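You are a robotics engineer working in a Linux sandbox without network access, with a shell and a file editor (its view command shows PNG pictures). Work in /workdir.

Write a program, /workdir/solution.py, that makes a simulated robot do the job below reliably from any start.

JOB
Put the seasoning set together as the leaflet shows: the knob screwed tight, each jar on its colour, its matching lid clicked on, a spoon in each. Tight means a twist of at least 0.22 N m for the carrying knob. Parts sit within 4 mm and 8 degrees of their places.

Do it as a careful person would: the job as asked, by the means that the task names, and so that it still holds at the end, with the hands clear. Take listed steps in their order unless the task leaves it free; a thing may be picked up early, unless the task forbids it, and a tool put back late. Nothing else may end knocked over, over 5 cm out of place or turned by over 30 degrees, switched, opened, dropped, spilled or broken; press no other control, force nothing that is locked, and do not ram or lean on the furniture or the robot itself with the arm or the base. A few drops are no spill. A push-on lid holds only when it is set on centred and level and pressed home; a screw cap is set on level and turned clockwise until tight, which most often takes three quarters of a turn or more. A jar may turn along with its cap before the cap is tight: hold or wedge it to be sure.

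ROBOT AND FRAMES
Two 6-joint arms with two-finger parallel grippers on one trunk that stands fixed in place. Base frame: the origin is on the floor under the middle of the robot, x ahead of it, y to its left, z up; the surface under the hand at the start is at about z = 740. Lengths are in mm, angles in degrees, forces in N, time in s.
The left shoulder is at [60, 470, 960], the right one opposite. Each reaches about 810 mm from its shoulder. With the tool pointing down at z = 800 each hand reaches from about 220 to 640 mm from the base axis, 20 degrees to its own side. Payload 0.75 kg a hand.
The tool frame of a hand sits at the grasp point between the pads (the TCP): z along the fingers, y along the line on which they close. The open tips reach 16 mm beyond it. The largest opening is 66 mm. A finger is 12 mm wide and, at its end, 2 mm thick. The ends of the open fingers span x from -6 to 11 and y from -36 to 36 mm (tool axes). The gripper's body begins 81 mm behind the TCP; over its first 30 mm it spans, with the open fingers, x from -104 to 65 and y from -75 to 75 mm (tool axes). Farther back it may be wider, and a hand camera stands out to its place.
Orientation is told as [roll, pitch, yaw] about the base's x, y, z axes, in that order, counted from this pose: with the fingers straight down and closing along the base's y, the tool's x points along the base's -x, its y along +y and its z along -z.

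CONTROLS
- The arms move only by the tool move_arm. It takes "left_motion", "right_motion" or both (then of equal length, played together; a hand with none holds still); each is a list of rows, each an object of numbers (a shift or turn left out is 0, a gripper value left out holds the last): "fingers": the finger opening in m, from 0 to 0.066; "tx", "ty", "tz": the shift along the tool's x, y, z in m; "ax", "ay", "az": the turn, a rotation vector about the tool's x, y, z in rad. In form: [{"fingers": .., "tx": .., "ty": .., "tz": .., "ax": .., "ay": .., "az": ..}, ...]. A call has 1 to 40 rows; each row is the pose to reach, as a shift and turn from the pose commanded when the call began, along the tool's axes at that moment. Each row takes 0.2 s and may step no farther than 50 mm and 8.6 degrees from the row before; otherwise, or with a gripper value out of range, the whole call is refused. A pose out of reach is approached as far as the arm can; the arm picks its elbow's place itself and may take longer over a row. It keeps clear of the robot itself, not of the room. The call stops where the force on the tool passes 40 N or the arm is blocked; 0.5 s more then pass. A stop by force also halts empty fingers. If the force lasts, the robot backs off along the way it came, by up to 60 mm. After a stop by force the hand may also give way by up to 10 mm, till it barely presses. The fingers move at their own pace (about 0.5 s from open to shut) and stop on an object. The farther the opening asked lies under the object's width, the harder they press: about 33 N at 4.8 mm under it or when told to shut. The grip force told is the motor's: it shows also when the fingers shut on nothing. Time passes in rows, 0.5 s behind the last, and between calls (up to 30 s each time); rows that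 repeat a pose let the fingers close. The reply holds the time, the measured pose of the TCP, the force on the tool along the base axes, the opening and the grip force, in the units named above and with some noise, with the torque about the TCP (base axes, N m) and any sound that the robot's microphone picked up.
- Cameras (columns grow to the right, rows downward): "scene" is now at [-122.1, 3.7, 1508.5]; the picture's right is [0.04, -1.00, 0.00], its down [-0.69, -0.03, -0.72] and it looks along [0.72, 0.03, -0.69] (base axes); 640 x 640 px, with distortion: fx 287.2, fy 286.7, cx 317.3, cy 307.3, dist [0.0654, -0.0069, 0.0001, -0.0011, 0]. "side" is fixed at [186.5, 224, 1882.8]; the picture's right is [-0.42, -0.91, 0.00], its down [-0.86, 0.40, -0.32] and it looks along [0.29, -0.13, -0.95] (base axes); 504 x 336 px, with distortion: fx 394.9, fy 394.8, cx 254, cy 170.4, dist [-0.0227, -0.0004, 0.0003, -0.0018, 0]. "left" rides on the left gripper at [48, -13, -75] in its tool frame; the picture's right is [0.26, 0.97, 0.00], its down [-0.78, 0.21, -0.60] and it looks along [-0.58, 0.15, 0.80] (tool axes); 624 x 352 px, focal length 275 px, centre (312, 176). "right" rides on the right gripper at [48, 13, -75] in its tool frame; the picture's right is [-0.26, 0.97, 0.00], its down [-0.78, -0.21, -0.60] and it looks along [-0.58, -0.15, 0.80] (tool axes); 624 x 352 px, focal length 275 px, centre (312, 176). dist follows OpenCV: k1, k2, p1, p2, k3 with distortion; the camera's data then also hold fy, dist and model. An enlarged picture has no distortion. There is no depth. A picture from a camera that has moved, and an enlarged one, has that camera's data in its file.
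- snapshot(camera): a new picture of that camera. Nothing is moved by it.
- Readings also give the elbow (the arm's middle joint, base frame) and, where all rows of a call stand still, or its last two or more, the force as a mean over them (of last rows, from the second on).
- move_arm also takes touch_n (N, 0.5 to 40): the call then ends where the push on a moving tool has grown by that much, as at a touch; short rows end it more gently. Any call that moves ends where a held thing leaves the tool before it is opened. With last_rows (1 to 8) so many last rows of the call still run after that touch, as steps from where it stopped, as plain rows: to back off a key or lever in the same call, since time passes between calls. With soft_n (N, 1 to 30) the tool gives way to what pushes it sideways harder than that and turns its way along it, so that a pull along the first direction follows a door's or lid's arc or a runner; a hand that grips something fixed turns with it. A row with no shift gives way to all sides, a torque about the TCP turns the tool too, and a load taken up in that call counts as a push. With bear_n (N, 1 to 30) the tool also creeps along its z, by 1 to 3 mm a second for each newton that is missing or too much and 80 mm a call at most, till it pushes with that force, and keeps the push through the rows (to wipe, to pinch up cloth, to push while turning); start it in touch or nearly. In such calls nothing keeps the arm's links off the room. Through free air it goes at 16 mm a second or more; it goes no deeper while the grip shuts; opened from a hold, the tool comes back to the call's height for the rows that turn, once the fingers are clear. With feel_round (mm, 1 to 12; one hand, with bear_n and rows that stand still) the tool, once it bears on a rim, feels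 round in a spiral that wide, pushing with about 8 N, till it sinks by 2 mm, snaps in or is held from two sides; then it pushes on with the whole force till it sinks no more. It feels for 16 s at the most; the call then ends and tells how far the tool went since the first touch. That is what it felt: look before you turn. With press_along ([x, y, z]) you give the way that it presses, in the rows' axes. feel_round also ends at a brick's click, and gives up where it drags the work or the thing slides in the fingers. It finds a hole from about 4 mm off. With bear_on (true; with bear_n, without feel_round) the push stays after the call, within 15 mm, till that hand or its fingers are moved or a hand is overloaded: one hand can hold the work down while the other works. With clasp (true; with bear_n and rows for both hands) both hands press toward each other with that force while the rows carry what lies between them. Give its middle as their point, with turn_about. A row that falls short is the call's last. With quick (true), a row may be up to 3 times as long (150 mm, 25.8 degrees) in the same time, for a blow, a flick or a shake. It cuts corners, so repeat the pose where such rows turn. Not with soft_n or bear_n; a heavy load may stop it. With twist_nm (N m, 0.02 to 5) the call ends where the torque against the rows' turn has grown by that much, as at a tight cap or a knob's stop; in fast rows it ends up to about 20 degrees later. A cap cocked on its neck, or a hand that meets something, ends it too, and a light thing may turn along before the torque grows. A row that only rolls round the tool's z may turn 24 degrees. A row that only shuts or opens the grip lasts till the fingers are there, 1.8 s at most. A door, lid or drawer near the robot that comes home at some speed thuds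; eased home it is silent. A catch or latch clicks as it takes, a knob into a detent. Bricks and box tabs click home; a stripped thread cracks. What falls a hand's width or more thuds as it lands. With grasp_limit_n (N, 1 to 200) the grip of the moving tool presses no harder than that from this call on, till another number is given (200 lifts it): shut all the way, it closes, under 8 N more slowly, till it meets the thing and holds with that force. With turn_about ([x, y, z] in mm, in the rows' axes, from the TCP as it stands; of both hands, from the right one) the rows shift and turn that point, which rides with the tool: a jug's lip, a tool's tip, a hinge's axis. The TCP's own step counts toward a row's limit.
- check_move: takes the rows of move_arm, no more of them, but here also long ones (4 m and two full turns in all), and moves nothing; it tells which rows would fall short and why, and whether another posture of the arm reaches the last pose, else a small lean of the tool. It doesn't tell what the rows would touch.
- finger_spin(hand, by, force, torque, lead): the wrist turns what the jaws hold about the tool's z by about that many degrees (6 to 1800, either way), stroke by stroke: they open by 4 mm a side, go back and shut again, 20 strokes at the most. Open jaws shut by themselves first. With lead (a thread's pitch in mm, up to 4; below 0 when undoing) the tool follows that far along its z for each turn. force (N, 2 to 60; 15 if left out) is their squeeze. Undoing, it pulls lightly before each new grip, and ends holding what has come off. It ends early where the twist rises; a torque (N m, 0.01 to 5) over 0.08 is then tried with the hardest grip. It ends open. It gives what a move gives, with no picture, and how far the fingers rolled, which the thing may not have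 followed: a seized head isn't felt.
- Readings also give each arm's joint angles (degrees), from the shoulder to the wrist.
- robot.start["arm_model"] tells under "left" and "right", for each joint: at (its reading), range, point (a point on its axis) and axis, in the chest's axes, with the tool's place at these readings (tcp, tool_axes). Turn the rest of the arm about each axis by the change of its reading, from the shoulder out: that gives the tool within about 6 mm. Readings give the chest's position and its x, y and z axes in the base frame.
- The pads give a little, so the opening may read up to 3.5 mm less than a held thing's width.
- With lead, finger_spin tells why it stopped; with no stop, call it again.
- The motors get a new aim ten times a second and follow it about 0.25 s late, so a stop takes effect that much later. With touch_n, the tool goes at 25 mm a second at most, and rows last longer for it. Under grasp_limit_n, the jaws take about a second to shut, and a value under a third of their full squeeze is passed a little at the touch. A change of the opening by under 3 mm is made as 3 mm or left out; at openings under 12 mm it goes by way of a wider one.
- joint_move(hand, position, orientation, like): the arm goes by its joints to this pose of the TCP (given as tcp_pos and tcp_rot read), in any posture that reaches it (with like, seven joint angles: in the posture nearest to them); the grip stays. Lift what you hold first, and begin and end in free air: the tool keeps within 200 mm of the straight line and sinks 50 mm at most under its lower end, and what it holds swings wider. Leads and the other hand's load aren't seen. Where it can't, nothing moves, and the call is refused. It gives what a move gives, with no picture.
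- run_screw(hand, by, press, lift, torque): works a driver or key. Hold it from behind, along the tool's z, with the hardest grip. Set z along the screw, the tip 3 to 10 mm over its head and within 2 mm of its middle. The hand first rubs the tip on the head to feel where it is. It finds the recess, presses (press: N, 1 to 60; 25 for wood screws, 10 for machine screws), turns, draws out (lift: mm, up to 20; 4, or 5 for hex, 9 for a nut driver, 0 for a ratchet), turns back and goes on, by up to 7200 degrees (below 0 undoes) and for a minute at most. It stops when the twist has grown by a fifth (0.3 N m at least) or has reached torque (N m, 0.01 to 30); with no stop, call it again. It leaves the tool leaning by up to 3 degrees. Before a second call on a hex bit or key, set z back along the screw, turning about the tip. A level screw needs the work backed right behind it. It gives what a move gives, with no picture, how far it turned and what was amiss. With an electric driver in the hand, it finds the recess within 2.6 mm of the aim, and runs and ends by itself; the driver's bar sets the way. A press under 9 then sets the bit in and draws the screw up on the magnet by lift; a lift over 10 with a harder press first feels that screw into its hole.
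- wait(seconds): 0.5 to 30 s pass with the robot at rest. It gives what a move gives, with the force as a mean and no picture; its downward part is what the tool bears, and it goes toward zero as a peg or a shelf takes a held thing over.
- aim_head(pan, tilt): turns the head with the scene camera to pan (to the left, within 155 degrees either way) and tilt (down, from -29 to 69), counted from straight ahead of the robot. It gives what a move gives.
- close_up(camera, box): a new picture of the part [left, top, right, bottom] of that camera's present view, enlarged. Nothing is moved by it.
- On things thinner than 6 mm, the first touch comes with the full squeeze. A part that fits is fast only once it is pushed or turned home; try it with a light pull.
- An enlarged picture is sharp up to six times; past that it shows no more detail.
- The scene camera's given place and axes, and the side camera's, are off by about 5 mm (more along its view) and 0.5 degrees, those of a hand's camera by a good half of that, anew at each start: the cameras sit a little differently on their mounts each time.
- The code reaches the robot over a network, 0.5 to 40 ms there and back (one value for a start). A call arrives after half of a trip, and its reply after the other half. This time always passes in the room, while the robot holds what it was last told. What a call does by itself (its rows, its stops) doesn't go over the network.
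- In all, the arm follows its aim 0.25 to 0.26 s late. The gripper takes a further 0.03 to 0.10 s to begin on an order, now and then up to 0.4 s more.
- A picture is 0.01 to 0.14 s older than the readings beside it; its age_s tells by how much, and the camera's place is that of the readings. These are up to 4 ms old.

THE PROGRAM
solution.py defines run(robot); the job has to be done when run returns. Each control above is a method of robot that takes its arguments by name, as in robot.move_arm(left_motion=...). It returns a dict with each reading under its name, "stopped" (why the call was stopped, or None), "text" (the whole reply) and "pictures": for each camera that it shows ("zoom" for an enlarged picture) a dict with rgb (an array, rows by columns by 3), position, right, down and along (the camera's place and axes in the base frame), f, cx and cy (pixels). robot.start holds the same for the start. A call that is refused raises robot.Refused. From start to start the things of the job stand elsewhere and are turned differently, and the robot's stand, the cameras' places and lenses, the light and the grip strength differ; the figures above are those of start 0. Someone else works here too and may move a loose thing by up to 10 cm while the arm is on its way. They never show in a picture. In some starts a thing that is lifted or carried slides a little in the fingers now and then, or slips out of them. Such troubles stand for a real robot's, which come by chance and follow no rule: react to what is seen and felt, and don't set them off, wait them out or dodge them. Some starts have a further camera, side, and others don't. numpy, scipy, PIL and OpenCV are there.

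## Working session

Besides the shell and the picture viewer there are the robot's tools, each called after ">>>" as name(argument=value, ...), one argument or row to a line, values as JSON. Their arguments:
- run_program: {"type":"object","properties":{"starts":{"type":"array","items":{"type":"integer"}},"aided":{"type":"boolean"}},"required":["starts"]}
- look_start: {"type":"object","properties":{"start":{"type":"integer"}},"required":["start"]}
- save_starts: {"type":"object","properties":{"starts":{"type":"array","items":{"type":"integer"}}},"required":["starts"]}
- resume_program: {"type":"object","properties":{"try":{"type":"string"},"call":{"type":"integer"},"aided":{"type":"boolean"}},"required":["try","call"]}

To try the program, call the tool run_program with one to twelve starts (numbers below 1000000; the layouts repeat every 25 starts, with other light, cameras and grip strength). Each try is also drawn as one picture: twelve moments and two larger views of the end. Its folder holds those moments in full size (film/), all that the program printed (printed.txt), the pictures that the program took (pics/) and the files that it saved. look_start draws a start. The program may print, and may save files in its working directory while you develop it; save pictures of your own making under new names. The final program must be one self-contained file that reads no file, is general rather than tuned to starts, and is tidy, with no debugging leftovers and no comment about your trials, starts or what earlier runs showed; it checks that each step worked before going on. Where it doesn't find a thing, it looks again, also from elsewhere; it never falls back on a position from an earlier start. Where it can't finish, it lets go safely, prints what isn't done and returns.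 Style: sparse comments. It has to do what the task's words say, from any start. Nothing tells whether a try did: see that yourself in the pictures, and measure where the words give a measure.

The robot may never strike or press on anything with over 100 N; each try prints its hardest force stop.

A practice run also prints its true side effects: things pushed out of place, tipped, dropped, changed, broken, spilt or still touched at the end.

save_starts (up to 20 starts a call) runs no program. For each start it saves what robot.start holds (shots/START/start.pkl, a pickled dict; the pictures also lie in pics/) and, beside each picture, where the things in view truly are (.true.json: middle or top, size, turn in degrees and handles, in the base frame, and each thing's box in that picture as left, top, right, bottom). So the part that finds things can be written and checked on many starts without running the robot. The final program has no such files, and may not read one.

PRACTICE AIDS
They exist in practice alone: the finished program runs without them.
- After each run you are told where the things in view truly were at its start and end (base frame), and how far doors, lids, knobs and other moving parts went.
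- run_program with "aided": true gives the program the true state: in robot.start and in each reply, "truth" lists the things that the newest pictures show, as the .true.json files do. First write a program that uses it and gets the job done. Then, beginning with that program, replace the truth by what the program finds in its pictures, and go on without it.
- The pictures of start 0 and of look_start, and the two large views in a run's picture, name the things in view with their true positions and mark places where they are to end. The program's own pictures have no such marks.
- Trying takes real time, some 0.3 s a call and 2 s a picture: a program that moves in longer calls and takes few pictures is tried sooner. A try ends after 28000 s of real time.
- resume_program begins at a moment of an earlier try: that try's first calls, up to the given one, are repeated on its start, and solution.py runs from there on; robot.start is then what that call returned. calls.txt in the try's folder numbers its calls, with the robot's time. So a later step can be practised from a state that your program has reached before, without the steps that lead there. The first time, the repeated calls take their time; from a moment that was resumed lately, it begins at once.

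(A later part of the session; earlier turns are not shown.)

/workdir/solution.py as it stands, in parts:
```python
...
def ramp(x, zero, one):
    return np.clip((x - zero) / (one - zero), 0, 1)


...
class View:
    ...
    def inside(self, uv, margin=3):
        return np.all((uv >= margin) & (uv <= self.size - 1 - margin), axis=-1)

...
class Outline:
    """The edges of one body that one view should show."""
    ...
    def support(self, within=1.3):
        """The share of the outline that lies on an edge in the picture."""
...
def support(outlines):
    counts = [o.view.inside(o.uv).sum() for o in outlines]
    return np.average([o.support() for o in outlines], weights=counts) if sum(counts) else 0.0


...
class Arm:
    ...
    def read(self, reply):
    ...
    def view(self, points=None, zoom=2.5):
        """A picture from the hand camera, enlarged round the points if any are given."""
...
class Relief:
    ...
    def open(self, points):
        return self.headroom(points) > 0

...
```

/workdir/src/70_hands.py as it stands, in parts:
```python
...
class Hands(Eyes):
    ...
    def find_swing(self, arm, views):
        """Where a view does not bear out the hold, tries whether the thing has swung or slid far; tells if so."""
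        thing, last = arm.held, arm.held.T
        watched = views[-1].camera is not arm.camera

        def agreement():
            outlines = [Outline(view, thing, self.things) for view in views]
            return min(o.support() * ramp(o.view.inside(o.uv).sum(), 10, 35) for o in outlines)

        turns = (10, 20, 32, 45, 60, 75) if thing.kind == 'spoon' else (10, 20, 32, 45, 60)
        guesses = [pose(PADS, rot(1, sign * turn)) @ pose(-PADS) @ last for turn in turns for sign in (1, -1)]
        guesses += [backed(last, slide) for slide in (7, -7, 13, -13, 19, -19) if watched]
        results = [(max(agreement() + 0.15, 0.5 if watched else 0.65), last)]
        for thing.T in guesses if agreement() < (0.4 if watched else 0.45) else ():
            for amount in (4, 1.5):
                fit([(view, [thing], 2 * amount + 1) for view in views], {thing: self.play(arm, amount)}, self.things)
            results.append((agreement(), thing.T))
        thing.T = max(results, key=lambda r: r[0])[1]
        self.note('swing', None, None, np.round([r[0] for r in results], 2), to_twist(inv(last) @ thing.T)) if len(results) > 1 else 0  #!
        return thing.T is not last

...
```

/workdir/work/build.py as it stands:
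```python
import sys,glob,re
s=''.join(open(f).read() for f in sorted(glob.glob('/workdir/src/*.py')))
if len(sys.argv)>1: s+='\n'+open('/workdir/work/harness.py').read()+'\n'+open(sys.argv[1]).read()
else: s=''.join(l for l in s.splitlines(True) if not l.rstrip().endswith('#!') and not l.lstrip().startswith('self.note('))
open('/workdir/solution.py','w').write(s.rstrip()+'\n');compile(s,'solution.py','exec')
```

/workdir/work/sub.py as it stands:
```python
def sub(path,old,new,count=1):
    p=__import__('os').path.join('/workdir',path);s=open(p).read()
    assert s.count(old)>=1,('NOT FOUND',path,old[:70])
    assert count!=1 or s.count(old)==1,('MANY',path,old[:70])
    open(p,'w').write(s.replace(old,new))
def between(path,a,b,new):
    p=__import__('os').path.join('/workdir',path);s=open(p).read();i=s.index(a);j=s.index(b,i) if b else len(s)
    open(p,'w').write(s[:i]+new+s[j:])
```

View /tmp/m.png

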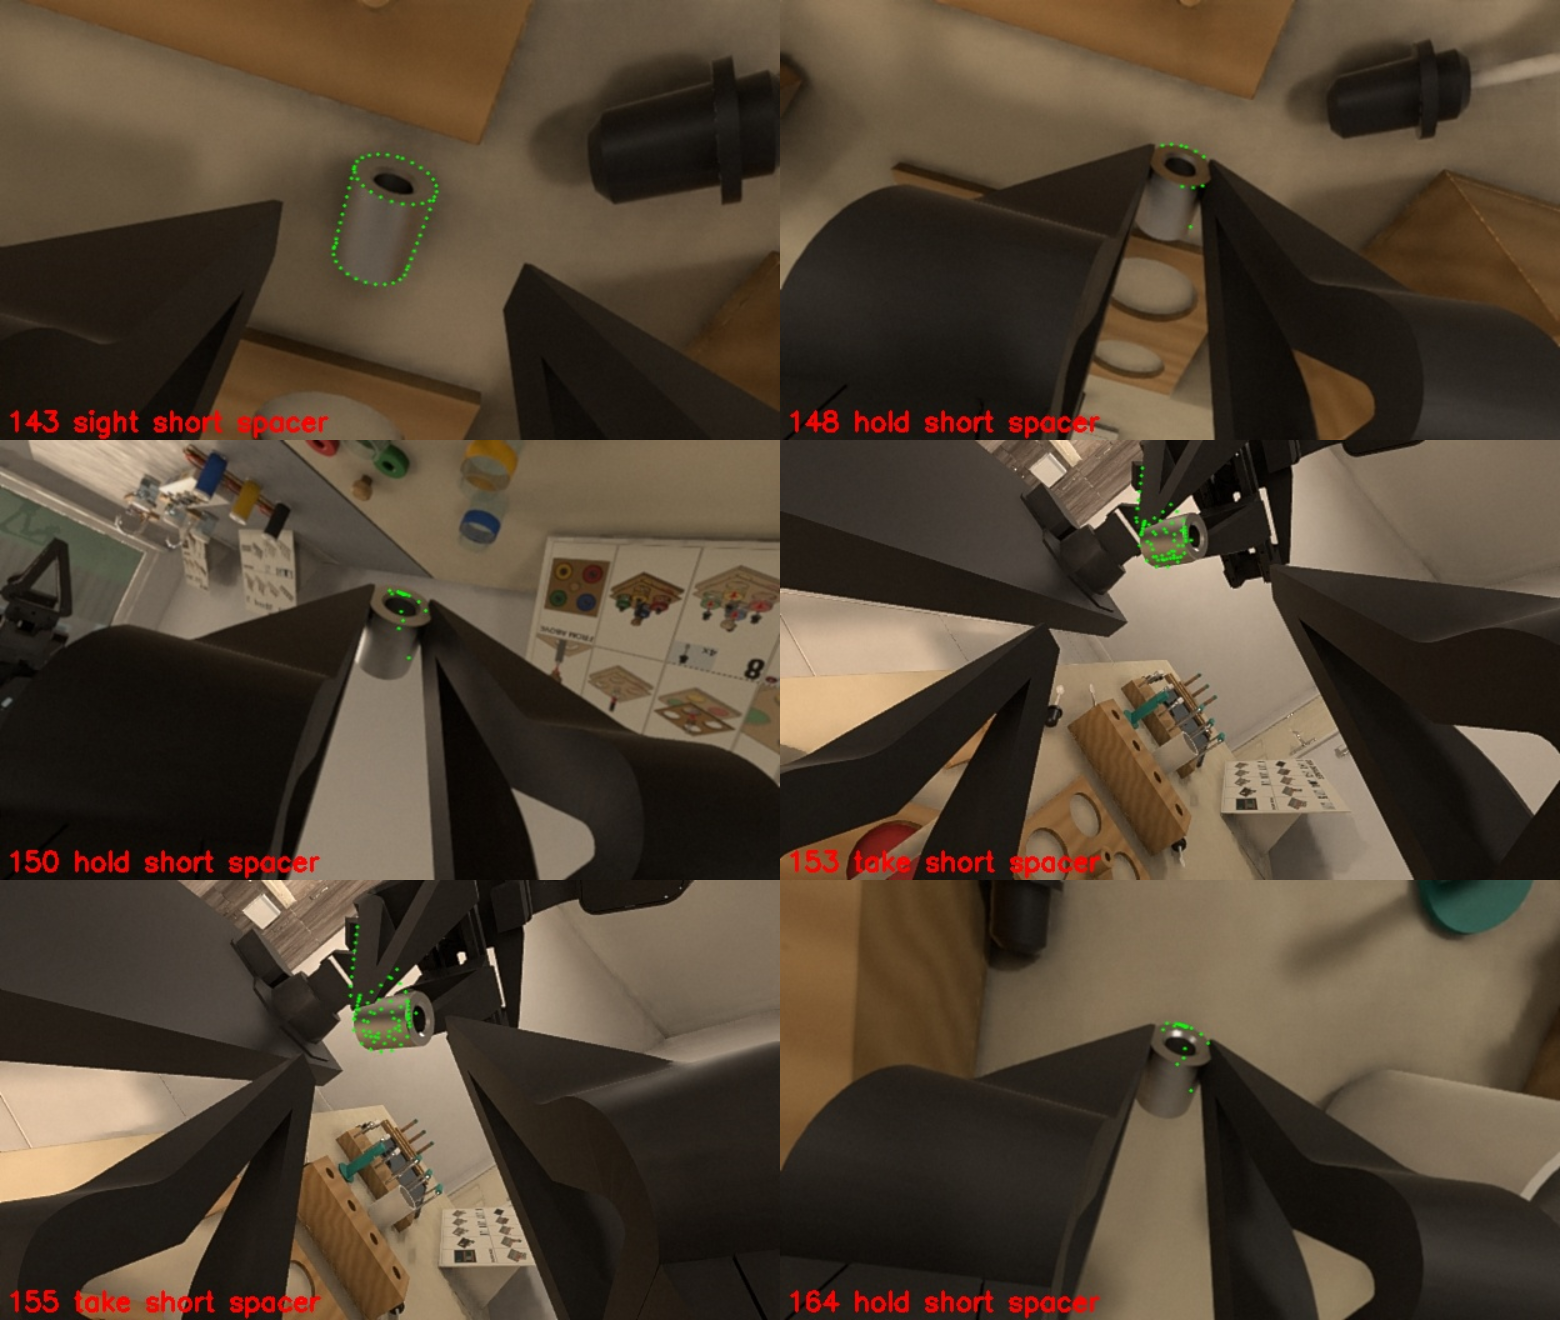

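```bash
cd /workdir/runs; for d in 05[0-9]_* 06[0-9]_*; do [ -f $d/log.txt ] && grep -B1 "\] swing" $d/log.txt | grep -v '^--' | paste - - | sed "s/^/$d /" | cut -c1-260; done | awk '{print}' | sed -E 's/\[ *-?[0-9.]+ +-?[0-9.]+ +-?[0-9.]+ +-?[0-9.]+ +-?[0-9.]+ +-?[0-9.]+ *\] \[/ [/' | cut -c1-220
```

```text
054_start100 [178] hold stand 0.26  [0.44 0.2 ]	[178] swing [0.65 0.94 0.23 0.38 0.25 0.42 0.21 0.54 0.22 0.54 0.18] [  6.8   4.4 -29.3   1.5  -2.3   0.6]
054_start100 [734] hold spoon 0.41  [0.61 0.55]	[734] swing [0.65 0.44 0.44 0.35 0.42 0.   0.43 0.   0.35 0.   0.35 0.1  0.34] [0. 0. 0. 0. 0. 0.]
054_start100 [736] hold spoon 0.45  [0.63 0.48]	[736] swing [0.65 0.22 0.43 0.25 0.41 0.   0.4  0.   0.33 0.   0.24 0.17 0.17] [0. 0. 0. 0. 0. 0.]
054_start100 [751] watch 0.9 0.9 7	[754] swing [0.54 0.44 0.45 0.22 0.46 0.25 0.21 0.29 0.15 0.14 0.16 0.19 0.17 0.44 0.43 0.42 0.44 0.18 0.28] [0. 0. 0. 0. 0. 0.]
054_start100 [792] hold spoon 0.84  [0.39 0.7 ]	[792] swing [0.65 0.   0.05 0.   0.17 0.   0.19 0.28 0.11 0.3  0.13 0.31 0.12] [0. 0. 0. 0. 0. 0.]
054_start100 [795] hold spoon 0.55  [0.48 0.6 ]	[795] swing [0.65 0.   0.12 0.   0.16 0.   0.18 0.15 0.14 0.23 0.12 0.08 0.1 ] [0. 0. 0. 0. 0. 0.]
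054_start100 [833] hold spoon 0.28  [0.46 0.37]	[833] swing [0.65 0.28 0.52 0.15 0.51 0.16 0.52 0.32 0.46 0.31 0.27 0.25 0.25] [0. 0. 0. 0. 0. 0.]
054_start100 [836] take spoon 0.15 0.7 0.54 [ 1.9  0.5  1.9 -0.   0.3  0.3]	[836] swing [0.5  0.33 0.56 0.32 0.69 0.27 0.67 0.23 0.39 0.16 0.5  0.05 0.23 0.65 0.3  0.64 0.3  0.41 0.32] [-16.2  -0.2   5.6  -0.6  28.9   0.
054_start100 [881] hold spoon 0.26  [0.47 0.33]	[881] swing [0.65 0.   0.2  0.   0.26 0.   0.29 0.   0.32 0.19 0.2  0.2  0.09] [0. 0. 0. 0. 0. 0.]
054_start100 [884] hold spoon 0.36  [0.53 0.47]	[884] swing [0.65 0.09 0.24 0.   0.2  0.   0.25 0.   0.27 0.11 0.32 0.15 0.16] [0. 0. 0. 0. 0. 0.]
054_start101 [986] take spoon 0.34 0.54 0.08 [ 3.1 -0.2 -0.9 -0.2  0.1  0.2]	[986] swing [0.5  0.69 0.38 0.63 0.33 0.64 0.23 0.21 0.22 0.22 0.18 0.17 0.05 0.58 0.41 0.65 0.55 0.56 0.33] [-4.4  1.2 -3.   2.4  7.2  0. ]
054_start103 [603] hold spoon 0.5  [0.29 0.52]	[603] swing [0.65 0.41 0.32 0.37 0.33 0.16 0.37 0.   0.32 0.   0.22 0.   0.09] [0. 0. 0. 0. 0. 0.]
054_start103 [618] watch 0.85 0.85 9	[621] swing [0.5  0.55 0.54 0.16 0.53 0.15 0.25 0.18 0.23 0.23 0.23 0.21 0.23 0.55 0.55 0.54 0.55 0.18 0.2 ] [-9.6  2.2  2.   2.2 10.1  0. ]
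058_start81 [485] hold green jar 0.26  [0.44 0.26]	[485] swing [0.65 0.18 0.18 0.18 0.28 0.16 0.26 0.14 0.18 0.33 0.14] [0. 0. 0. 0. 0. 0.]
060_start107 [706] hold spoon 0.43  [0.61 0.39]	[706] swing [0.65 0.34 0.28 0.16 0.29 0.   0.21 0.23 0.21 0.21 0.21 0.22 0.25] [0. 0. 0. 0. 0. 0.]
060_start107 [708] hold spoon 0.26  [0.47 0.42]	[708] swing [0.65 0.18 0.4  0.   0.47 0.   0.44 0.25 0.39 0.21 0.36 0.2  0.16] [0. 0. 0. 0. 0. 0.]
060_start108 [654] hold spoon 0.5  [0.7  0.67]	[654] swing [0.65 0.41 0.58 0.31 0.44 0.   0.44 0.   0.44 0.1  0.22 0.25 0.1 ] [0. 0. 0. 0. 0. 0.]
060_start108 [742] hold spoon 0.24  [0.41 0.34]	[742] swing [0.65 0.29 0.44 0.14 0.46 0.27 0.63 0.2  0.69 0.27 0.29 0.16 0.32] [-11.8  -0.1   7.2   0.8  38.4  -0.1]
063_start127 [739] hold spoon 0.37  [0.29 0.39]	[739] swing [0.65 0.34 0.3  0.29 0.32 0.   0.28 0.   0.34 0.   0.12 0.15 0.11] [0. 0. 0. 0. 0. 0.]
063_start127 [741] hold spoon 0.38  [0.56 0.52]	[741] swing [0.65 0.35 0.34 0.08 0.31 0.36 0.44 0.   0.55 0.   0.61 0.3  0.11] [0. 0. 0. 0. 0. 0.]
063_start127 [782] hold spoon 0.4  [0.57 0.4 ]	[782] swing [0.65 0.38 0.43 0.31 0.38 0.04 0.4  0.   0.41 0.   0.26 0.11 0.15] [0. 0. 0. 0. 0. 0.]
063_start128 [204] hold long spacer 0.41  [0.59 0.48]	[204] swing [0.65 0.74 0.72 0.34 0.67 0.19 0.46 0.13 0.33 0.17 0.25] [-0.3  1.7  0.8  1.5 -0.3 -0. ]
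063_start128 [638] hold spoon 0.44  [0.62 0.59]	[638] swing [0.65 0.64 0.58 0.45 0.45 0.   0.51 0.   0.42 0.   0.31 0.   0.33] [0. 0. 0. 0. 0. 0.]
063_start129 [608] hold spoon 0.52  [0.7  0.63]	[608] swing [0.65 0.59 0.58 0.36 0.55 0.23 0.52 0.31 0.42 0.   0.4  0.33 0.25] [0. 0. 0. 0. 0. 0.]
063_start130 [667] hold spoon 0.47  [0.62 0.42]	[667] swing [0.65 0.14 0.25 0.12 0.26 0.   0.32 0.   0.24 0.19 0.35 0.23 0.32] [0. 0. 0. 0. 0. 0.]
063_start130 [670] hold spoon 0.58  [0.68 0.74]	[670] swing [0.65 0.25 0.38 0.29 0.28 0.   0.36 0.22 0.25 0.26 0.24 0.27 0.28] [0. 0. 0. 0. 0. 0.]
064_start132 [725] hold spoon 0.27  [0.52 0.3 ]	[725] swing [0.65 0.11 0.34 0.   0.34 0.   0.33 0.3  0.33 0.26 0.14 0.19 0.16] [0. 0. 0. 0. 0. 0.]
064_start132 [727] hold spoon 0.35  [0.53 0.35]	[727] swing [0.65 0.15 0.42 0.   0.39 0.   0.33 0.3  0.15 0.27 0.2  0.19 0.26] [0. 0. 0. 0. 0. 0.]
064_start133 [396] hold yellow jar 0.24  [0.43 0.32]	[396] swing [0.65 0.35 0.43 0.2  0.45 0.25 0.47 0.17 0.39 0.15 0.28] [0. 0. 0. 0. 0. 0.]
064_start133 [595] hold spoon 0.45  [0.63 0.56]	[595] swing [0.65 0.59 0.53 0.35 0.53 0.34 0.5  0.   0.41 0.   0.4  0.24 0.33] [0. 0. 0. 0. 0. 0.]
064_start135 [250] watch 0.65 0.65 14	[253] swing [0.5  0.11 0.33 0.26 0.26 0.14 0.26 0.11 0.22 0.1  0.24 0.09 0.08 0.08 0.1  0.16 0.  ] [0. 0. 0. 0. 0. 0.]
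064_start137 [878] hold spoon 0.41  [0.6  0.55]	[878] swing [0.65 0.5  0.65 0.36 0.53 0.   0.49 0.   0.48 0.23 0.38 0.23 0.15] [0. 0. 0. 0. 0. 0.]
066_start134 [783] hold spoon 0.45  [0.65 0.57]	[783] swing [0.65 0.56 0.52 0.23 0.61 0.   0.64 0.   0.71 0.02 0.72 0.24 0.2 ] [ 14.   -5.8   8.2 -25.8 -49.7   1.7]
066_start137 [148] hold short spacer 0.79  [0.98 0.95]	[148] swing [0.65 0.2  0.34 0.28 0.16 0.23 0.26 0.18 0.03 0.7  0.13] [-4.3  0.6  2.5  7.4 57.1  0.1]
066_start137 [155] take short spacer 0.36 0.46 0.23 [-3.9 -5.9 -2.3 -0.1  0.6  0. ]	[155] swing [0.52 0.41 0.4  0.29 0.29 0.24 0.31 0.12 0.34 0.39 0.47 0.41 0.43 0.4  0.37 0.19 0.38] [0. 0. 0. 0. 0. 0.]
066_start137 [767] hold spoon 0.35  [0.54 0.51]	[767] swing [0.65 0.49 0.66 0.59 0.61 0.52 0.55 0.   0.5  0.   0.37 0.09 0.31] [ 1.8  0.5  1.4 -1.8 -8.6  0.2]
066_start137 [834] hold spoon 0.36  [0.54 0.45]	[834] swing [0.65 0.43 0.45 0.44 0.54 0.29 0.52 0.05 0.47 0.08 0.06 0.   0.05] [0. 0. 0. 0. 0. 0.]
066_start137 [837] hold spoon 0.23  [0.41 0.35]	[837] swing [0.65 0.33 0.31 0.34 0.27 0.37 0.37 0.44 0.45 0.15 0.41 0.26 0.13] [0. 0. 0. 0. 0. 0.]
066_start138 [621] hold spoon 0.34  [0.5  0.42]	[621] swing [0.65 0.   0.19 0.   0.09 0.   0.15 0.21 0.03 0.14 0.11 0.23 0.14] [0. 0. 0. 0. 0. 0.]
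066_start138 [624] hold spoon 0.8  [0.38 0.8 ]	[624] swing [0.65 0.   0.08 0.   0.21 0.   0.18 0.14 0.08 0.15 0.12 0.15 0.15] [0. 0. 0. 0. 0. 0.]
066_start138 [708] hold spoon 0.53  [0.65 0.5 ]	[708] swing [0.65 0.1  0.28 0.   0.22 0.   0.17 0.14 0.2  0.31 0.14 0.24 0.09] [0. 0. 0. 0. 0. 0.]
066_start138 [710] hold spoon 0.43  [0.71 0.57]	[710] swing [0.65 0.37 0.29 0.13 0.27 0.24 0.26 0.11 0.22 0.13 0.21 0.21 0.17] [0. 0. 0. 0. 0. 0.]
066_start139 [751] hold spoon 0.37  [0.57 0.38]	[751] swing [0.65 0.33 0.44 0.12 0.37 0.   0.21 0.   0.26 0.17 0.32 0.2  0.54] [0. 0. 0. 0. 0. 0.]
066_start150 [655] hold spoon 0.48  [0.68 0.57]	[655] swing [0.65 0.23 0.38 0.22 0.28 0.   0.27 0.   0.27 0.31 0.33 0.27 0.1 ] [0. 0. 0. 0. 0. 0.]
066_start150 [777] hold spoon 0.35  [0.55 0.34]	[777] swing [0.65 0.12 0.13 0.05 0.13 0.29 0.15 0.24 0.17 0.21 0.1  0.14 0.08] [0. 0. 0. 0. 0. 0.]
066_start150 [780] hold spoon 0.56  [0.74 0.4 ]	[780] swing [0.65 0.03 0.19 0.03 0.16 0.4  0.27 0.34 0.2  0.25 0.12 0.25 0.12] [0. 0. 0. 0. 0. 0.]
```

```bash
cd /workdir; python3 - <<'E'
import sys; sys.path.insert(0,'/workdir/work')
from sub import *
sub('src/70_hands.py','''        def agreement():
            outlines = [Outline(view, thing, self.things) for view in views]
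            return min(o.support() * ramp(o.view.inside(o.uv).sum(), 10, 35) for o in outlines)
''','''        def agreement(enough=35):
            outlines = [Outline(view, thing, self.things) for view in views]
            return min(o.support() * ramp(o.view.inside(o.uv).sum(), 5 + enough / 7, enough) for o in outlines)
''')
sub('src/70_hands.py','''results = [(max(agreement() + 0.15, 0.5 if watched else 0.65), last)]''','''results = [(max(agreement(12) + 0.15, 0.5 if watched else 0.65), last)]''')
sub('src/70_hands.py','ramp(o.view.inside(o.uv).sum(), 5 + enough / 7, enough)','ramp(o.view.inside(o.uv).sum(), 10, enough)')
E
python3 work/build.py; python3 work/lint.py; awk 'length>120' solution.py; python3 -c "import ast;ast.parse(open('/workdir/solution.py').read())"; grep -n "#" solution.py | grep -v -- '-----' ; grep -n "def find_swing" -A22 solution.py; cp solution.py /tmp/clean_1625.py; md5sum solution.py
```

```text
undefined sink {'play'}
267:# The colours that each kind shows, and where. Jars and lids show their own.
275:# The ways in which a kind may rest other than upright: its tilt, the height of its middle, the step between turns.
281:# Where each part is gripped: height on its axis, how far the fingertips reach past that, its width, opening to spare.
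348:# Hue against the table, its half width, and the least strength.
766:SAG = np.array([0, 0.118, 0.086, 0.6, 0.38, 0])           # degrees per N m of the arm's own weight
767:GIVE = np.array([0, 0.27, 0.25, 2.0, 1.0, 0])             # degrees per N m of a load
768:FRICTION = np.array([0.13, 0.65, 0.33, 0.1, 0.15, 0.18])  # degrees by which a joint trails its aim
1038:# Heights to keep above: beyond the work area, round the shoulders, and over the robot's own body.
1378:            # Low clutter right beside the thing is most likely the thing itself, or a shadow.
1895:# How high each part ends on what carries it, and how far above that it meets its opening.
1611:    def find_swing(self, arm, views):
1612-        """Where a view does not bear out the hold, tries whether the thing has swung or slid far; tells if so."""
1613-        thing, last = arm.held, arm.held.T
1614-        watched = views[-1].camera is not arm.camera
1615-
1616-        def agreement(enough=35):
1617-            outlines = [Outline(view, thing, self.things) for view in views]
1618-            return min(o.support() * ramp(o.view.inside(o.uv).sum(), 10, enough) for o in outlines)
1619-
1620-        turns = (10, 20, 32, 45, 60, 75) if thing.kind == 'spoon' else (10, 20, 32, 45, 60)
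1621-        guesses = [pose(PADS, rot(1, sign * turn)) @ pose(-PADS) @ last for turn in turns for sign in (1, -1)]
1622-        guesses += [backed(last, slide) for slide in (7, -7, 13, -13, 19, -19) if watched]
1623-        results = [(max(agreement(12) + 0.15, 0.5 if watched else 0.65), last)]
1624-        for thing.T in guesses if agreement() < (0.4 if watched else 0.45) else ():
1625-            for amount in (4, 1.5):
1626-                fit([(view, [thing], 2 * amount + 1) for view in views], {thing: self.play(arm, amount)}, self.things)
1627-            results.append((agreement(), thing.T))
1628-        thing.T = max(results, key=lambda r: r[0])[1]
1629-        return thing.T is not last
1630-
1631-    def check_hold(self, arm):
1632-        """Makes sure that the thing is still in the fingers and sees how it sits there; tells whether it has swung."""
1633-        thing, before, results = arm.held, arm.held.T, []
a4b8189bfa711eabc9d1c19a00a5bbae  solution.py
```

>>> run_program(
  starts=[15,16,17,18,19],
)

```text
start 15: the program ran to its end; ended at 1399 s after 829 calls; force stops 0; side effects: none; picture: runs/067_start15/film.png
truly, at the start (base frame, mm): seasoning stand base middle [529.0, -40.0, 815.0], turned -169.0 degrees; short spacer middle [261.0, 117.0, 748.0], turned -97.0 degrees; jar guard middle [495.0, 175.0, 754.0], turned -87.0 degrees; long spacer middle [498.0, 430.0, 775.0], turned 38.0 degrees; red spoon jar middle [551.0, -194.0, 775.0], turned -93.0 degrees; stopper spoon middle [360.0, 233.0, 755.0], turned -29.0 degrees; yellow spoon jar middle [638.0, -214.0, 775.0], turned 142.0 degrees; stopper spoon middle [628.0, 339.0, 755.0], turned 51.0 degrees; green spoon jar middle [546.0, -313.0, 775.0], turned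 -75.0 degrees; stopper spoon middle [630.0, 90.0, 755.0], turned -86.0 degrees; blue spoon jar middle [406.0, -324.0, 775.0], turned -90.0 degrees; stopper spoon middle [584.0, 322.0, 755.0], turned 18.0 degrees; carrying knob middle [306.0, -60.0, 756.0], turned -157.0 degrees; red jar lid middle [331.0, -183.0, 747.0], turned 16.0 degrees; yellow jar lid middle [298.0, -341.0, 747.0], turned -52.0 degrees; green jar lid middle [370.0, -467.0, 747.0], turned 62.0 degrees
truly, at the end (base frame, mm): seasoning stand base middle [377.0, -107.0, 815.0], turned -139.0 degrees; short spacer middle [377.0, -107.0, 769.0], turned 63.0 degrees; jar guard middle [377.0, -108.0, 794.0], turned -140.0 degrees; long spacer middle [377.0, -107.0, 843.0], turned -110.0 degrees; red spoon jar middle [382.0, -46.0, 788.0], turned 173.0 degrees; stopper spoon middle [383.0, -46.0, 813.0], turned 14.0 degrees; yellow spoon jar middle [315.0, -104.0, 788.0], turned 153.0 degrees; stopper spoon middle [373.0, -168.0, 813.0], turned 61.0 degrees; green spoon jar middle [373.0, -168.0, 788.0], turned -35.0 degrees; stopper spoon middle [437.0, -112.0, 813.0], turned -91.0 degrees; blue spoon jar middle [438.0, -112.0, 788.0], turned 33.0 degrees; stopper spoon middle [316.0, -103.0, 813.0], turned -2.0 degrees; carrying knob middle [377.0, -107.0, 894.0], turned 176.0 degrees; red jar lid middle [382.0, -46.0, 821.0], turned -156.0 degrees; yellow jar lid middle [315.0, -104.0, 821.0], turned 153.0 degrees; green jar lid middle [373.0, -168.0, 821.0], turned 117.0 degrees
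The set is assembled.

start 16: the program ran to its end; ended at 906 s after 525 calls; force stops 0; side effects: none; picture: runs/067_start16/film.png
truly, at the start (base frame, mm): seasoning stand base middle [520.0, -2.0, 815.0], turned -1.0 degrees; short spacer middle [525.0, 443.0, 751.0], turned -138.0 degrees; jar guard middle [564.0, 190.0, 754.0], turned -5.0 degrees; long spacer middle [403.0, 267.0, 775.0], turned 172.0 degrees; red spoon jar middle [666.0, -28.0, 775.0], turned 65.0 degrees; stopper spoon middle [611.0, 437.0, 755.0], turned -61.0 degrees; yellow spoon jar middle [536.0, -295.0, 775.0], turned -81.0 degrees; stopper spoon middle [273.0, 175.0, 741.0], turned 88.0 degrees; green spoon jar middle [599.0, -206.0, 775.0], turned 121.0 degrees; stopper spoon middle [490.0, 313.0, 756.0], turned 81.0 degrees; blue spoon jar middle [688.0, -160.0, 775.0], turned 168.0 degrees; stopper spoon middle [371.0, 429.0, 755.0], turned 89.0 degrees; carrying knob middle [429.0, 204.0, 756.0], turned 132.0 degrees; red jar lid middle [548.0, -411.0, 747.0], turned 37.0 degrees; yellow jar lid middle [473.0, -178.0, 747.0], turned 33.0 degrees; green jar lid middle [370.0, 27.0, 747.0], turned 22.0 degrees
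truly, at the end (base frame, mm): seasoning stand base middle [388.0, -108.0, 815.0], turned 6.0 degrees; short spacer middle [388.0, -108.0, 769.0], turned -133.0 degrees; jar guard middle [389.0, -108.0, 794.0], turned 6.0 degrees; long spacer middle [389.0, -108.0, 843.0], turned 132.0 degrees; red spoon jar middle [666.0, -28.0, 775.0], turned 65.0 degrees; stopper spoon middle [611.0, 437.0, 755.0], turned -61.0 degrees; yellow spoon jar middle [536.0, -295.0, 775.0], turned -81.0 degrees; stopper spoon middle [273.0, 175.0, 741.0], turned 88.0 degrees; green spoon jar middle [599.0, -206.0, 775.0], turned 121.0 degrees; stopper spoon middle [491.0, 315.0, 755.0], turned 81.0 degrees; blue spoon jar middle [688.0, -160.0, 775.0], turned 168.0 degrees; stopper spoon middle [371.0, 429.0, 755.0], turned 89.0 degrees; carrying knob middle [388.0, -108.0, 894.0], turned 18.0 degrees; red jar lid middle [548.0, -411.0, 747.0], turned 37.0 degrees; yellow jar lid middle [434.0, -290.0, 747.0], turned 17.0 degrees; green jar lid middle [460.0, -384.0, 747.0], turned -9.0 degrees
Trouble with short spacer: the short spacer is not where it was.
Trouble with red jar: the red jar cannot be taken where it is.
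Trouble with red jar: the red jar can be neither taken nor pushed.
Trouble with red jar: the red jar can be neither taken nor pushed.
Trouble with red jar: the red jar can be neither taken nor pushed.
Trouble with red jar: the red jar can be neither taken nor pushed.
Trouble with red jar: the red jar can be neither taken nor pushed.
Trouble with red jar: the red jar can be neither taken nor pushed.
Trouble with red jar: the red jar can be neither taken nor pushed.
Trouble with red jar: the red jar can be neither taken nor pushed.
Trouble with red jar: the red jar can be neither taken nor pushed.
Not done: red jar, yellow jar, green jar, blue jar, red lid, yellow lid, green lid, blue lid, spoon in the red jar, spoon in the yellow jar, spoon in the green jar, spoon in the blue jar.

start 17: the program ran to its end; ended at 1305 s after 791 calls; force stops 0; side effects: none; picture: runs/067_start17/film.png
truly, at the start (base frame, mm): seasoning stand base middle [582.0, -77.0, 815.0], turned 173.0 degrees; short spacer middle [365.0, -122.0, 751.0], turned 37.0 degrees; jar guard middle [548.0, 115.0, 754.0], turned -92.0 degrees; long spacer middle [688.0, 313.0, 775.0], turned 23.0 degrees; red spoon jar middle [677.0, -387.0, 775.0], turned 86.0 degrees; stopper spoon middle [322.0, 232.0, 755.0], turned -119.0 degrees; yellow spoon jar middle [624.0, -233.0, 775.0], turned 34.0 degrees; stopper spoon middle [417.0, 170.0, 755.0], turned -11.0 degrees; green spoon jar middle [442.0, -185.0, 775.0], turned -166.0 degrees; stopper spoon middle [504.0, 370.0, 756.0], turned -141.0 degrees; blue spoon jar middle [389.0, -393.0, 775.0], turned -66.0 degrees; stopper spoon middle [325.0, 303.0, 755.0], turned -38.0 degrees; carrying knob middle [568.0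, -347.0, 756.0], turned 152.0 degrees; red jar lid middle [426.0, -311.0, 747.0], turned 14.0 degrees; yellow jar lid middle [375.0, -500.0, 747.0], turned -125.0 degrees; green jar lid middle [404.0, -56.0, 747.0], turned 14.0 degrees
truly, at the end (base frame, mm): seasoning stand base middle [396.0, -117.0, 815.0], turned -179.0 degrees; short spacer middle [395.0, -118.0, 769.0], turned 72.0 degrees; jar guard middle [395.0, -117.0, 794.0], turned -179.0 degrees; long spacer middle [396.0, -117.0, 843.0], turned -14.0 degrees; red spoon jar middle [438.0, -73.0, 788.0], turned -81.0 degrees; stopper spoon middle [351.0, -74.0, 813.0], turned 14.0 degrees; yellow spoon jar middle [351.0, -74.0, 788.0], turned 13.0 degrees; stopper spoon middle [353.0, -159.0, 813.0], turned 4.0 degrees; green spoon jar middle [353.0, -160.0, 788.0], turned -130.0 degrees; stopper spoon middle [439.0, -159.0, 813.0], turned -96.0 degrees; blue spoon jar middle [439.0, -159.0, 788.0], turned 26.0 degrees; stopper spoon middle [437.0, -73.0, 813.0], turned 151.0 degrees; carrying knob middle [396.0, -117.0, 894.0], turned 161.0 degrees; red jar lid middle [438.0, -73.0, 821.0], turned -173.0 degrees; yellow jar lid middle [351.0, -74.0, 821.0], turned -153.0 degrees; green jar lid middle [353.0, -160.0, 821.0], turned 8.0 degrees
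Trouble with moving the stand: the green jar is not where it was.
The set is assembled.

start 18: the program ran to its end; ended at 1453 s after 871 calls; force stops 0; side effects: none; picture: runs/067_start18/film.png
truly, at the start (base frame, mm): seasoning stand base middle [592.0, -99.0, 815.0], turned 179.0 degrees; short spacer middle [494.0, 356.0, 751.0], turned 81.0 degrees; jar guard middle [567.0, 109.0, 754.0], turned 177.0 degrees; long spacer middle [312.0, 10.0, 775.0], turned 36.0 degrees; red spoon jar middle [746.0, -346.0, 775.0], turned 33.0 degrees; stopper spoon middle [588.0, 380.0, 755.0], turned 85.0 degrees; yellow spoon jar middle [385.0, -56.0, 775.0], turned 96.0 degrees; stopper spoon middle [380.0, 236.0, 755.0], turned -154.0 degrees; green spoon jar middle [530.0, -374.0, 775.0], turned -123.0 degrees; stopper spoon middle [433.0, 124.0, 755.0], turned -83.0 degrees; blue spoon jar middle [687.0, -461.0, 775.0], turned -128.0 degrees; stopper spoon middle [317.0, 302.0, 756.0], turned 144.0 degrees; carrying knob middle [452.0, -210.0, 756.0], turned 140.0 degrees; red jar lid middle [556.0, -239.0, 747.0], turned 108.0 degrees; yellow jar lid middle [334.0, -333.0, 747.0], turned 25.0 degrees; green jar lid middle [372.0, -145.0, 747.0], turned -174.0 degrees
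truly, at the end (base frame, mm): seasoning stand base middle [390.0, -106.0, 815.0], turned -174.0 degrees; short spacer middle [390.0, -106.0, 769.0], turned 160.0 degrees; jar guard middle [390.0, -106.0, 794.0], turned -175.0 degrees; long spacer middle [390.0, -106.0, 843.0], turned 27.0 degrees; red spoon jar middle [430.0, -59.0, 788.0], turned 24.0 degrees; stopper spoon middle [352.0, -151.0, 813.0], turned 15.0 degrees; yellow spoon jar middle [343.0, -67.0, 788.0], turned 113.0 degrees; stopper spoon middle [344.0, -67.0, 813.0], turned 32.0 degrees; green spoon jar middle [352.0, -152.0, 788.0], turned -93.0 degrees; stopper spoon middle [436.0, -145.0, 813.0], turned -119.0 degrees; blue spoon jar middle [436.0, -144.0, 788.0], turned -36.0 degrees; stopper spoon middle [430.0, -58.0, 813.0], turned 113.0 degrees; carrying knob middle [390.0, -106.0, 894.0], turned 81.0 degrees; red jar lid middle [430.0, -59.0, 821.0], turned -34.0 degrees; yellow jar lid middle [343.0, -67.0, 821.0], turned 92.0 degrees; green jar lid middle [352.0, -152.0, 821.0], turned -167.0 degrees
Trouble with finding the stand: the things do not look right from the left hand.
Trouble with yellow jar: the right arm did not get through: stopped in row 5 (right hand): the held thing left the tool; the commanded pose is now the measured one.
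The set is assembled.

start 19: the program ran to its end; ended at 1300 s after 791 calls; force stops 0; side effects: cruet holder was pushed out of place; picture: runs/067_start19/film.png
truly, at the start (base frame, mm): seasoning stand base middle [527.0, 13.0, 815.0], turned 83.0 degrees; short spacer middle [325.0, -3.0, 751.0], turned 50.0 degrees; jar guard middle [524.0, 215.0, 754.0], turned -96.0 degrees; long spacer middle [288.0, 102.0, 775.0], turned -166.0 degrees; red spoon jar middle [473.0, -134.0, 775.0], turned 92.0 degrees; stopper spoon middle [602.0, 389.0, 756.0], turned -41.0 degrees; yellow spoon jar middle [368.0, -421.0, 775.0], turned 88.0 degrees; stopper spoon middle [494.0, 463.0, 756.0], turned -77.0 degrees; green spoon jar middle [301.0, -204.0, 775.0], turned 162.0 degrees; stopper spoon middle [367.0, 124.0, 756.0], turned -24.0 degrees; blue spoon jar middle [620.0, -354.0, 775.0], turned -123.0 degrees; stopper spoon middle [351.0, 442.0, 755.0], turned -96.0 degrees; carrying knob middle [398.0, -195.0, 756.0], turned 33.0 degrees; red jar lid middle [670.0, -239.0, 747.0], turned -80.0 degrees; yellow jar lid middle [292.0, -368.0, 747.0], turned 3.0 degrees; green jar lid middle [305.0, -89.0, 747.0], turned -111.0 degrees
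truly, at the end (base frame, mm): seasoning stand base middle [396.0, -106.0, 815.0], turned 137.0 degrees; short spacer middle [396.0, -106.0, 769.0], turned 67.0 degrees; jar guard middle [396.0, -106.0, 794.0], turned 136.0 degrees; long spacer middle [396.0, -107.0, 843.0], turned 171.0 degrees; red spoon jar middle [457.0, -105.0, 788.0], turned -175.0 degrees; stopper spoon middle [399.0, -165.0, 813.0], turned -33.0 degrees; yellow spoon jar middle [395.0, -45.0, 788.0], turned 12.0 degrees; stopper spoon middle [336.0, -108.0, 813.0], turned -15.0 degrees; green spoon jar middle [335.0, -108.0, 788.0], turned 120.0 degrees; stopper spoon middle [395.0, -46.0, 813.0], turned 59.0 degrees; blue spoon jar middle [398.0, -165.0, 788.0], turned -62.0 degrees; stopper spoon middle [457.0, -105.0, 813.0], turned -99.0 degrees; carrying knob middle [396.0, -106.0, 894.0], turned 35.0 degrees; red jar lid middle [457.0, -105.0, 821.0], turned 18.0 degrees; yellow jar lid middle [395.0, -45.0, 821.0], turned 143.0 degrees; green jar lid middle [335.0, -108.0, 821.0], turned -42.0 degrees
Trouble with yellow jar: the right arm did not get through: stopped in row 5 (right hand): the held thing left the tool; the commanded pose is now the measured one.
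Trouble with blue jar: the right arm did not get through: stopped in row 4 (right hand): the held thing left the tool; the commanded pose is now the measured one.
The set is assembled.
```

View /workdir/runs/067_start19/film.png

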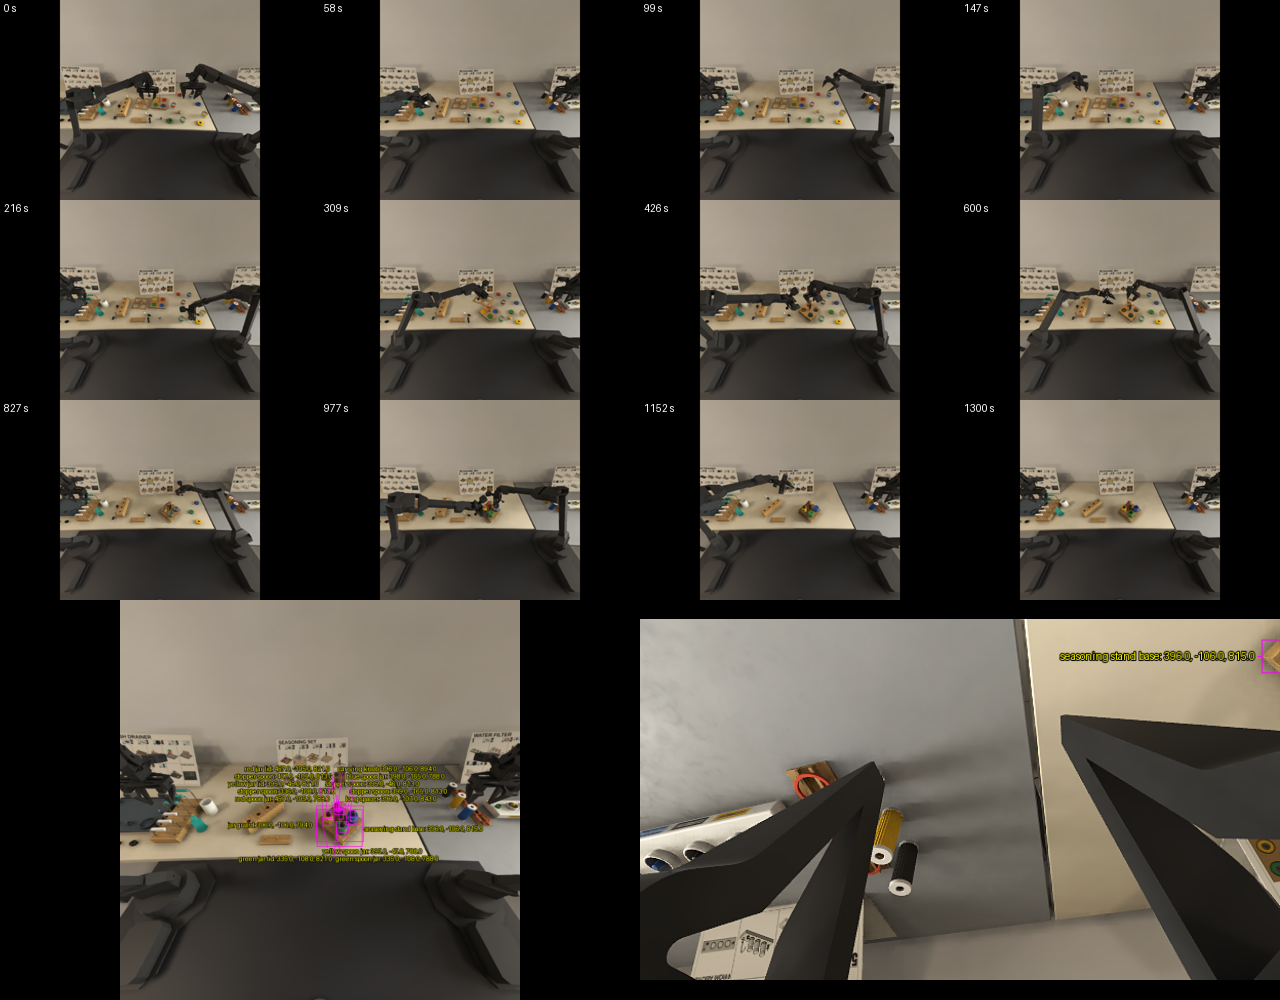

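```bash
cd /workdir/runs/067_start19; ls; ls film; ls pics | wc -l; ls pics | grep -c zoom; head -5 calls.txt; grep -c . calls.txt; cat /workdir/work/off.py; cat printed.txt
```

```text
calls.txt
film
film.png
pics
printed.txt
solution.py
00_0s.png
01_58s.png
02_99s.png
03_147s.png
04_216s.png
05_309s.png
06_426s.png
07_600s.png
08_827s.png
09_977s.png
10_1152s.png
11_1300s.png
518
148
1 1.3 s joint_move
2 4.3 s move_arm
3 5.1 s joint_move
4 8.8 s move_arm
5 9.9 s aim_head
791
import glob,os
os.makedirs('/tmp/off',exist_ok=True);os.chdir('/tmp/off')
exec(''.join(open(f).read() for f in sorted(glob.glob('/workdir/src/*.py')))+open('/workdir/work/harness.py').read())
class NoRobot: start={}
def load(run,tag): return restore(NoRobot(),f'/workdir/runs/{run}/cp_{tag}.pkl')
def save(n,im): cv2.imwrite(n,im[...,::-1])
exec(open('/workdir/work/fall.py').read().split("def patch")[1].join(['def patch','']))
def picture(run,n):
    f=[f for f in glob.glob(f'/workdir/runs/{run}/pics/{n:03d}_*.json') if 'true' not in f][0]
    D=json.load(open(f));D['rgb']=cv2.imread([x for x in glob.glob(f[:-4]+'*') if not x.endswith('json')][0])[...,::-1];D['name']=f.split('_')[-1][:-5];return D
def hand_view(job,run,n):
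    D=picture(run,n);arm=job.left if D['name']=='left' else job.right
    arm.locate(camera_pose(D)@inv(arm.mount));return arm.view_from(arm.tool.T,D)
def head_view(job,run,n):
    return View(mosaic([picture(run,n+k) for k in range(len(job.tiles))]),job.head,[TRUNK])

def _locate(self,reading):
    self.q = self.ik(reading, 605.9) + self.offset;self.tool.T = self.fk(self.q)
Arm.locate=_locate
def pic_no(run,n):
    calls=[int(l.split()[0]) for l in open(f'/workdir/runs/{run}/calls.txt') if l.split()[-1] in('snapshot','close_up')]
    nums=sorted(int(os.path.basename(f)[:-4].split('_')[0]) for f in glob.glob(f'/workdir/runs/{run}/pics/*.png'))
    nums=[k for k in nums if k>0]
    return nums[max(i for i,c in enumerate(calls) if c<=n)]
def picture(run,n):
    f=[f for f in glob.glob(f'/workdir/runs/{run}/pics/{n:03d}_*.json') if 'true' not in f][0]
    D=json.load(open(f));D['rgb']=cv2.imread([x for x in glob.glob(f[:-4]+'*') if not x.endswith('json')][0])[...,::-1];D['name']=f.split('_')[-1][:-5];return D
Trouble with yellow jar: the right arm did not get through: stopped in row 5 (right hand): the held thing left the tool; the commanded pose is now the measured one.
Trouble with blue jar: the right arm did not get through: stopped in row 4 (right hand): the held thing left the tool; the commanded pose is now the measured one.
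The set is assembled.
```

```bash
cd /workdir/runs/067_start19; python3 - <<'E'
import cv2,glob,numpy as np
fs=sorted(glob.glob('film/*.png'))
ims=[]
for f in fs:
    im=cv2.imread(f); s=im.shape[0]/640
    c=cv2.resize(im[int(250*s):int(430*s),0:int(260*s)],None,fx=2/s,fy=2/s,interpolation=cv2.INTER_CUBIC)
    cv2.putText(c,f[5:-4],(5,20),0,0.7,(0,0,255),2); ims.append(c)
cv2.imwrite('/tmp/m.png',np.vstack([np.hstack(ims[i:i+3]) for i in range(0,12,3)]))
E
```

```text
(no output)
```

View /tmp/m.png

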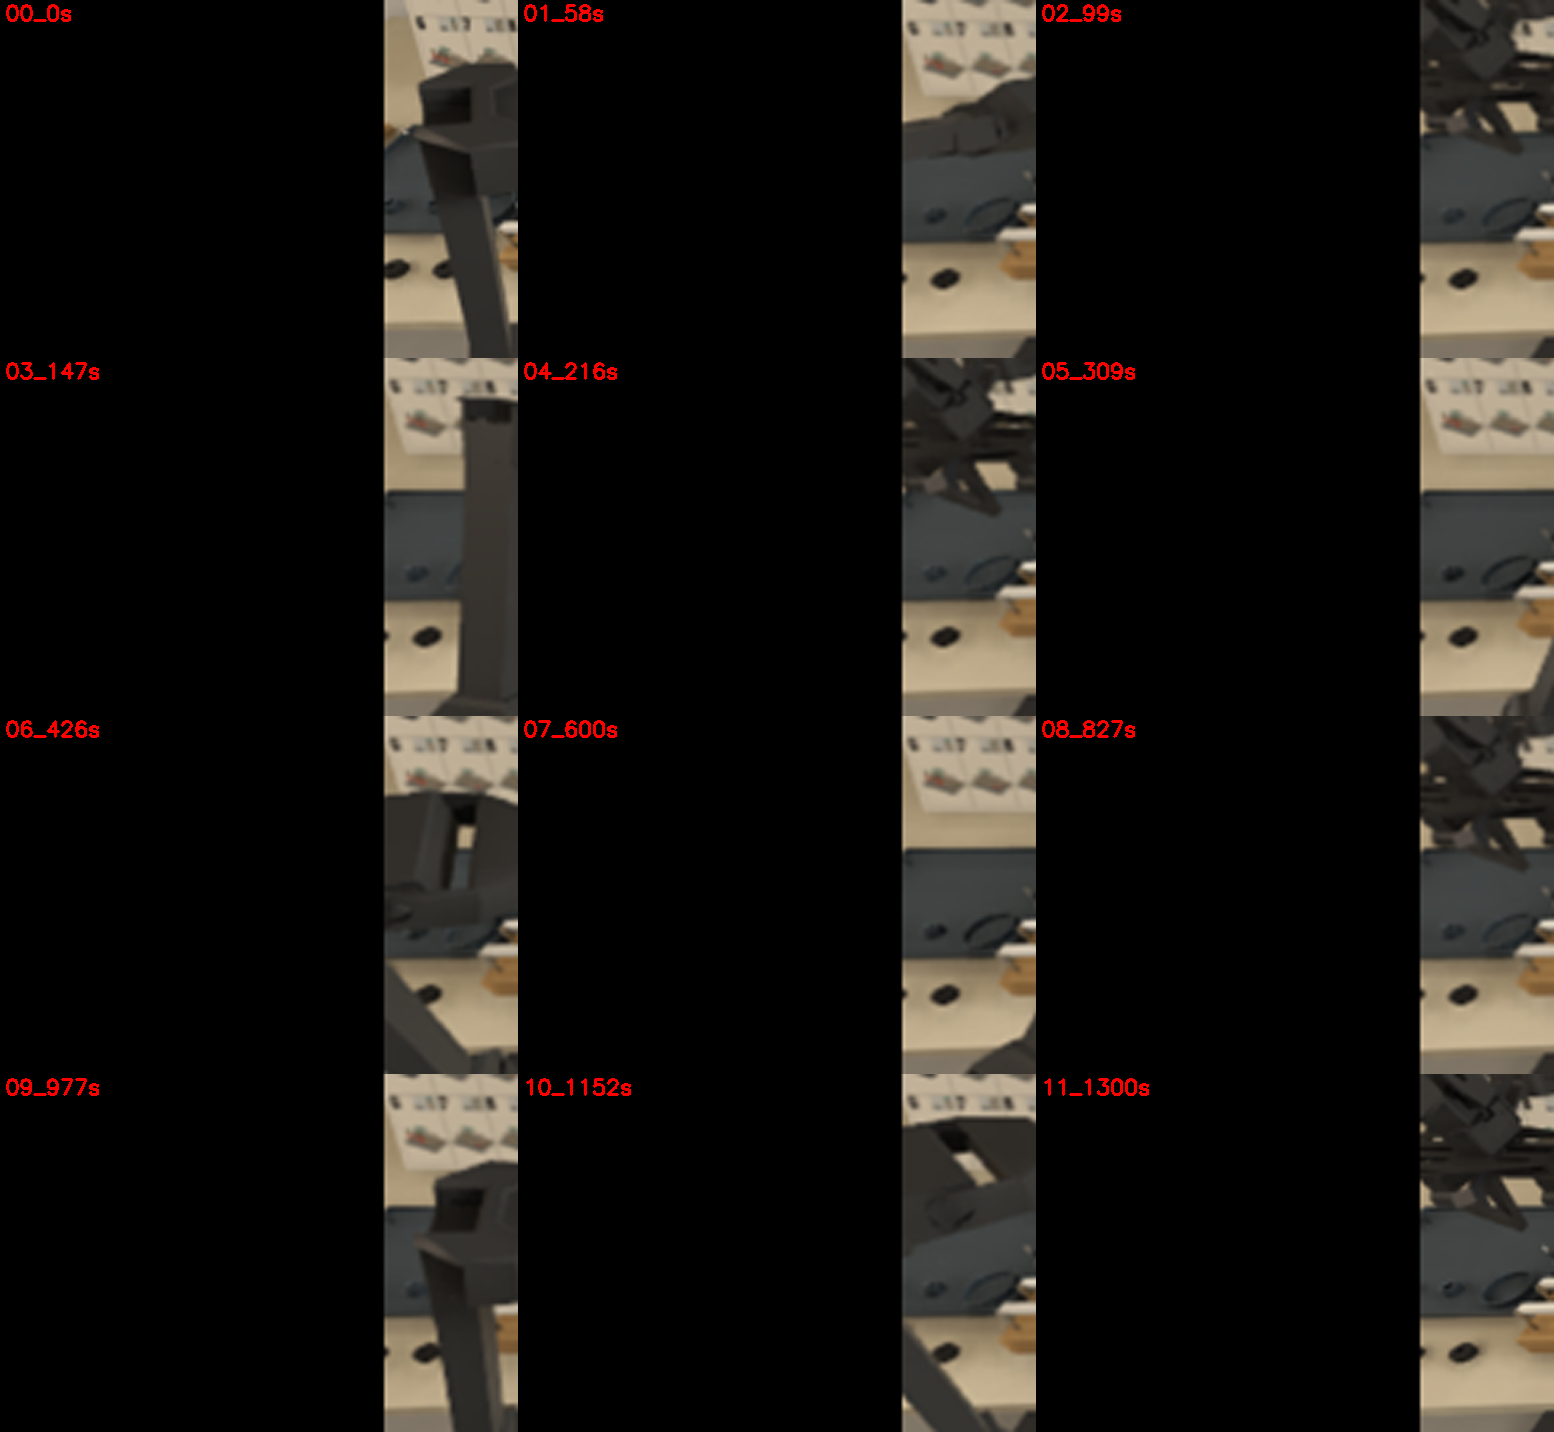

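```bash
cd /workdir/runs/067_start19; python3 - <<'E'
import cv2,glob,numpy as np
fs=sorted(glob.glob('film/*.png'))
ims=[]
for f in fs:
    im=cv2.imread(f); h,w=im.shape[:2]; im=im[:,(w-h)//2:(w+h)//2]; s=h/640
    c=cv2.resize(im[int(270*s):int(420*s),int(90*s):int(350*s)],None,fx=2/s,fy=2/s,interpolation=cv2.INTER_CUBIC)
    cv2.putText(c,f[5:-4],(5,20),0,0.7,(0,0,255),2); ims.append(c)
cv2.imwrite('/tmp/m.png',np.vstack([np.hstack(ims[i:i+3]) for i in range(0,12,3)]))
E
```

```text
(no output)
```

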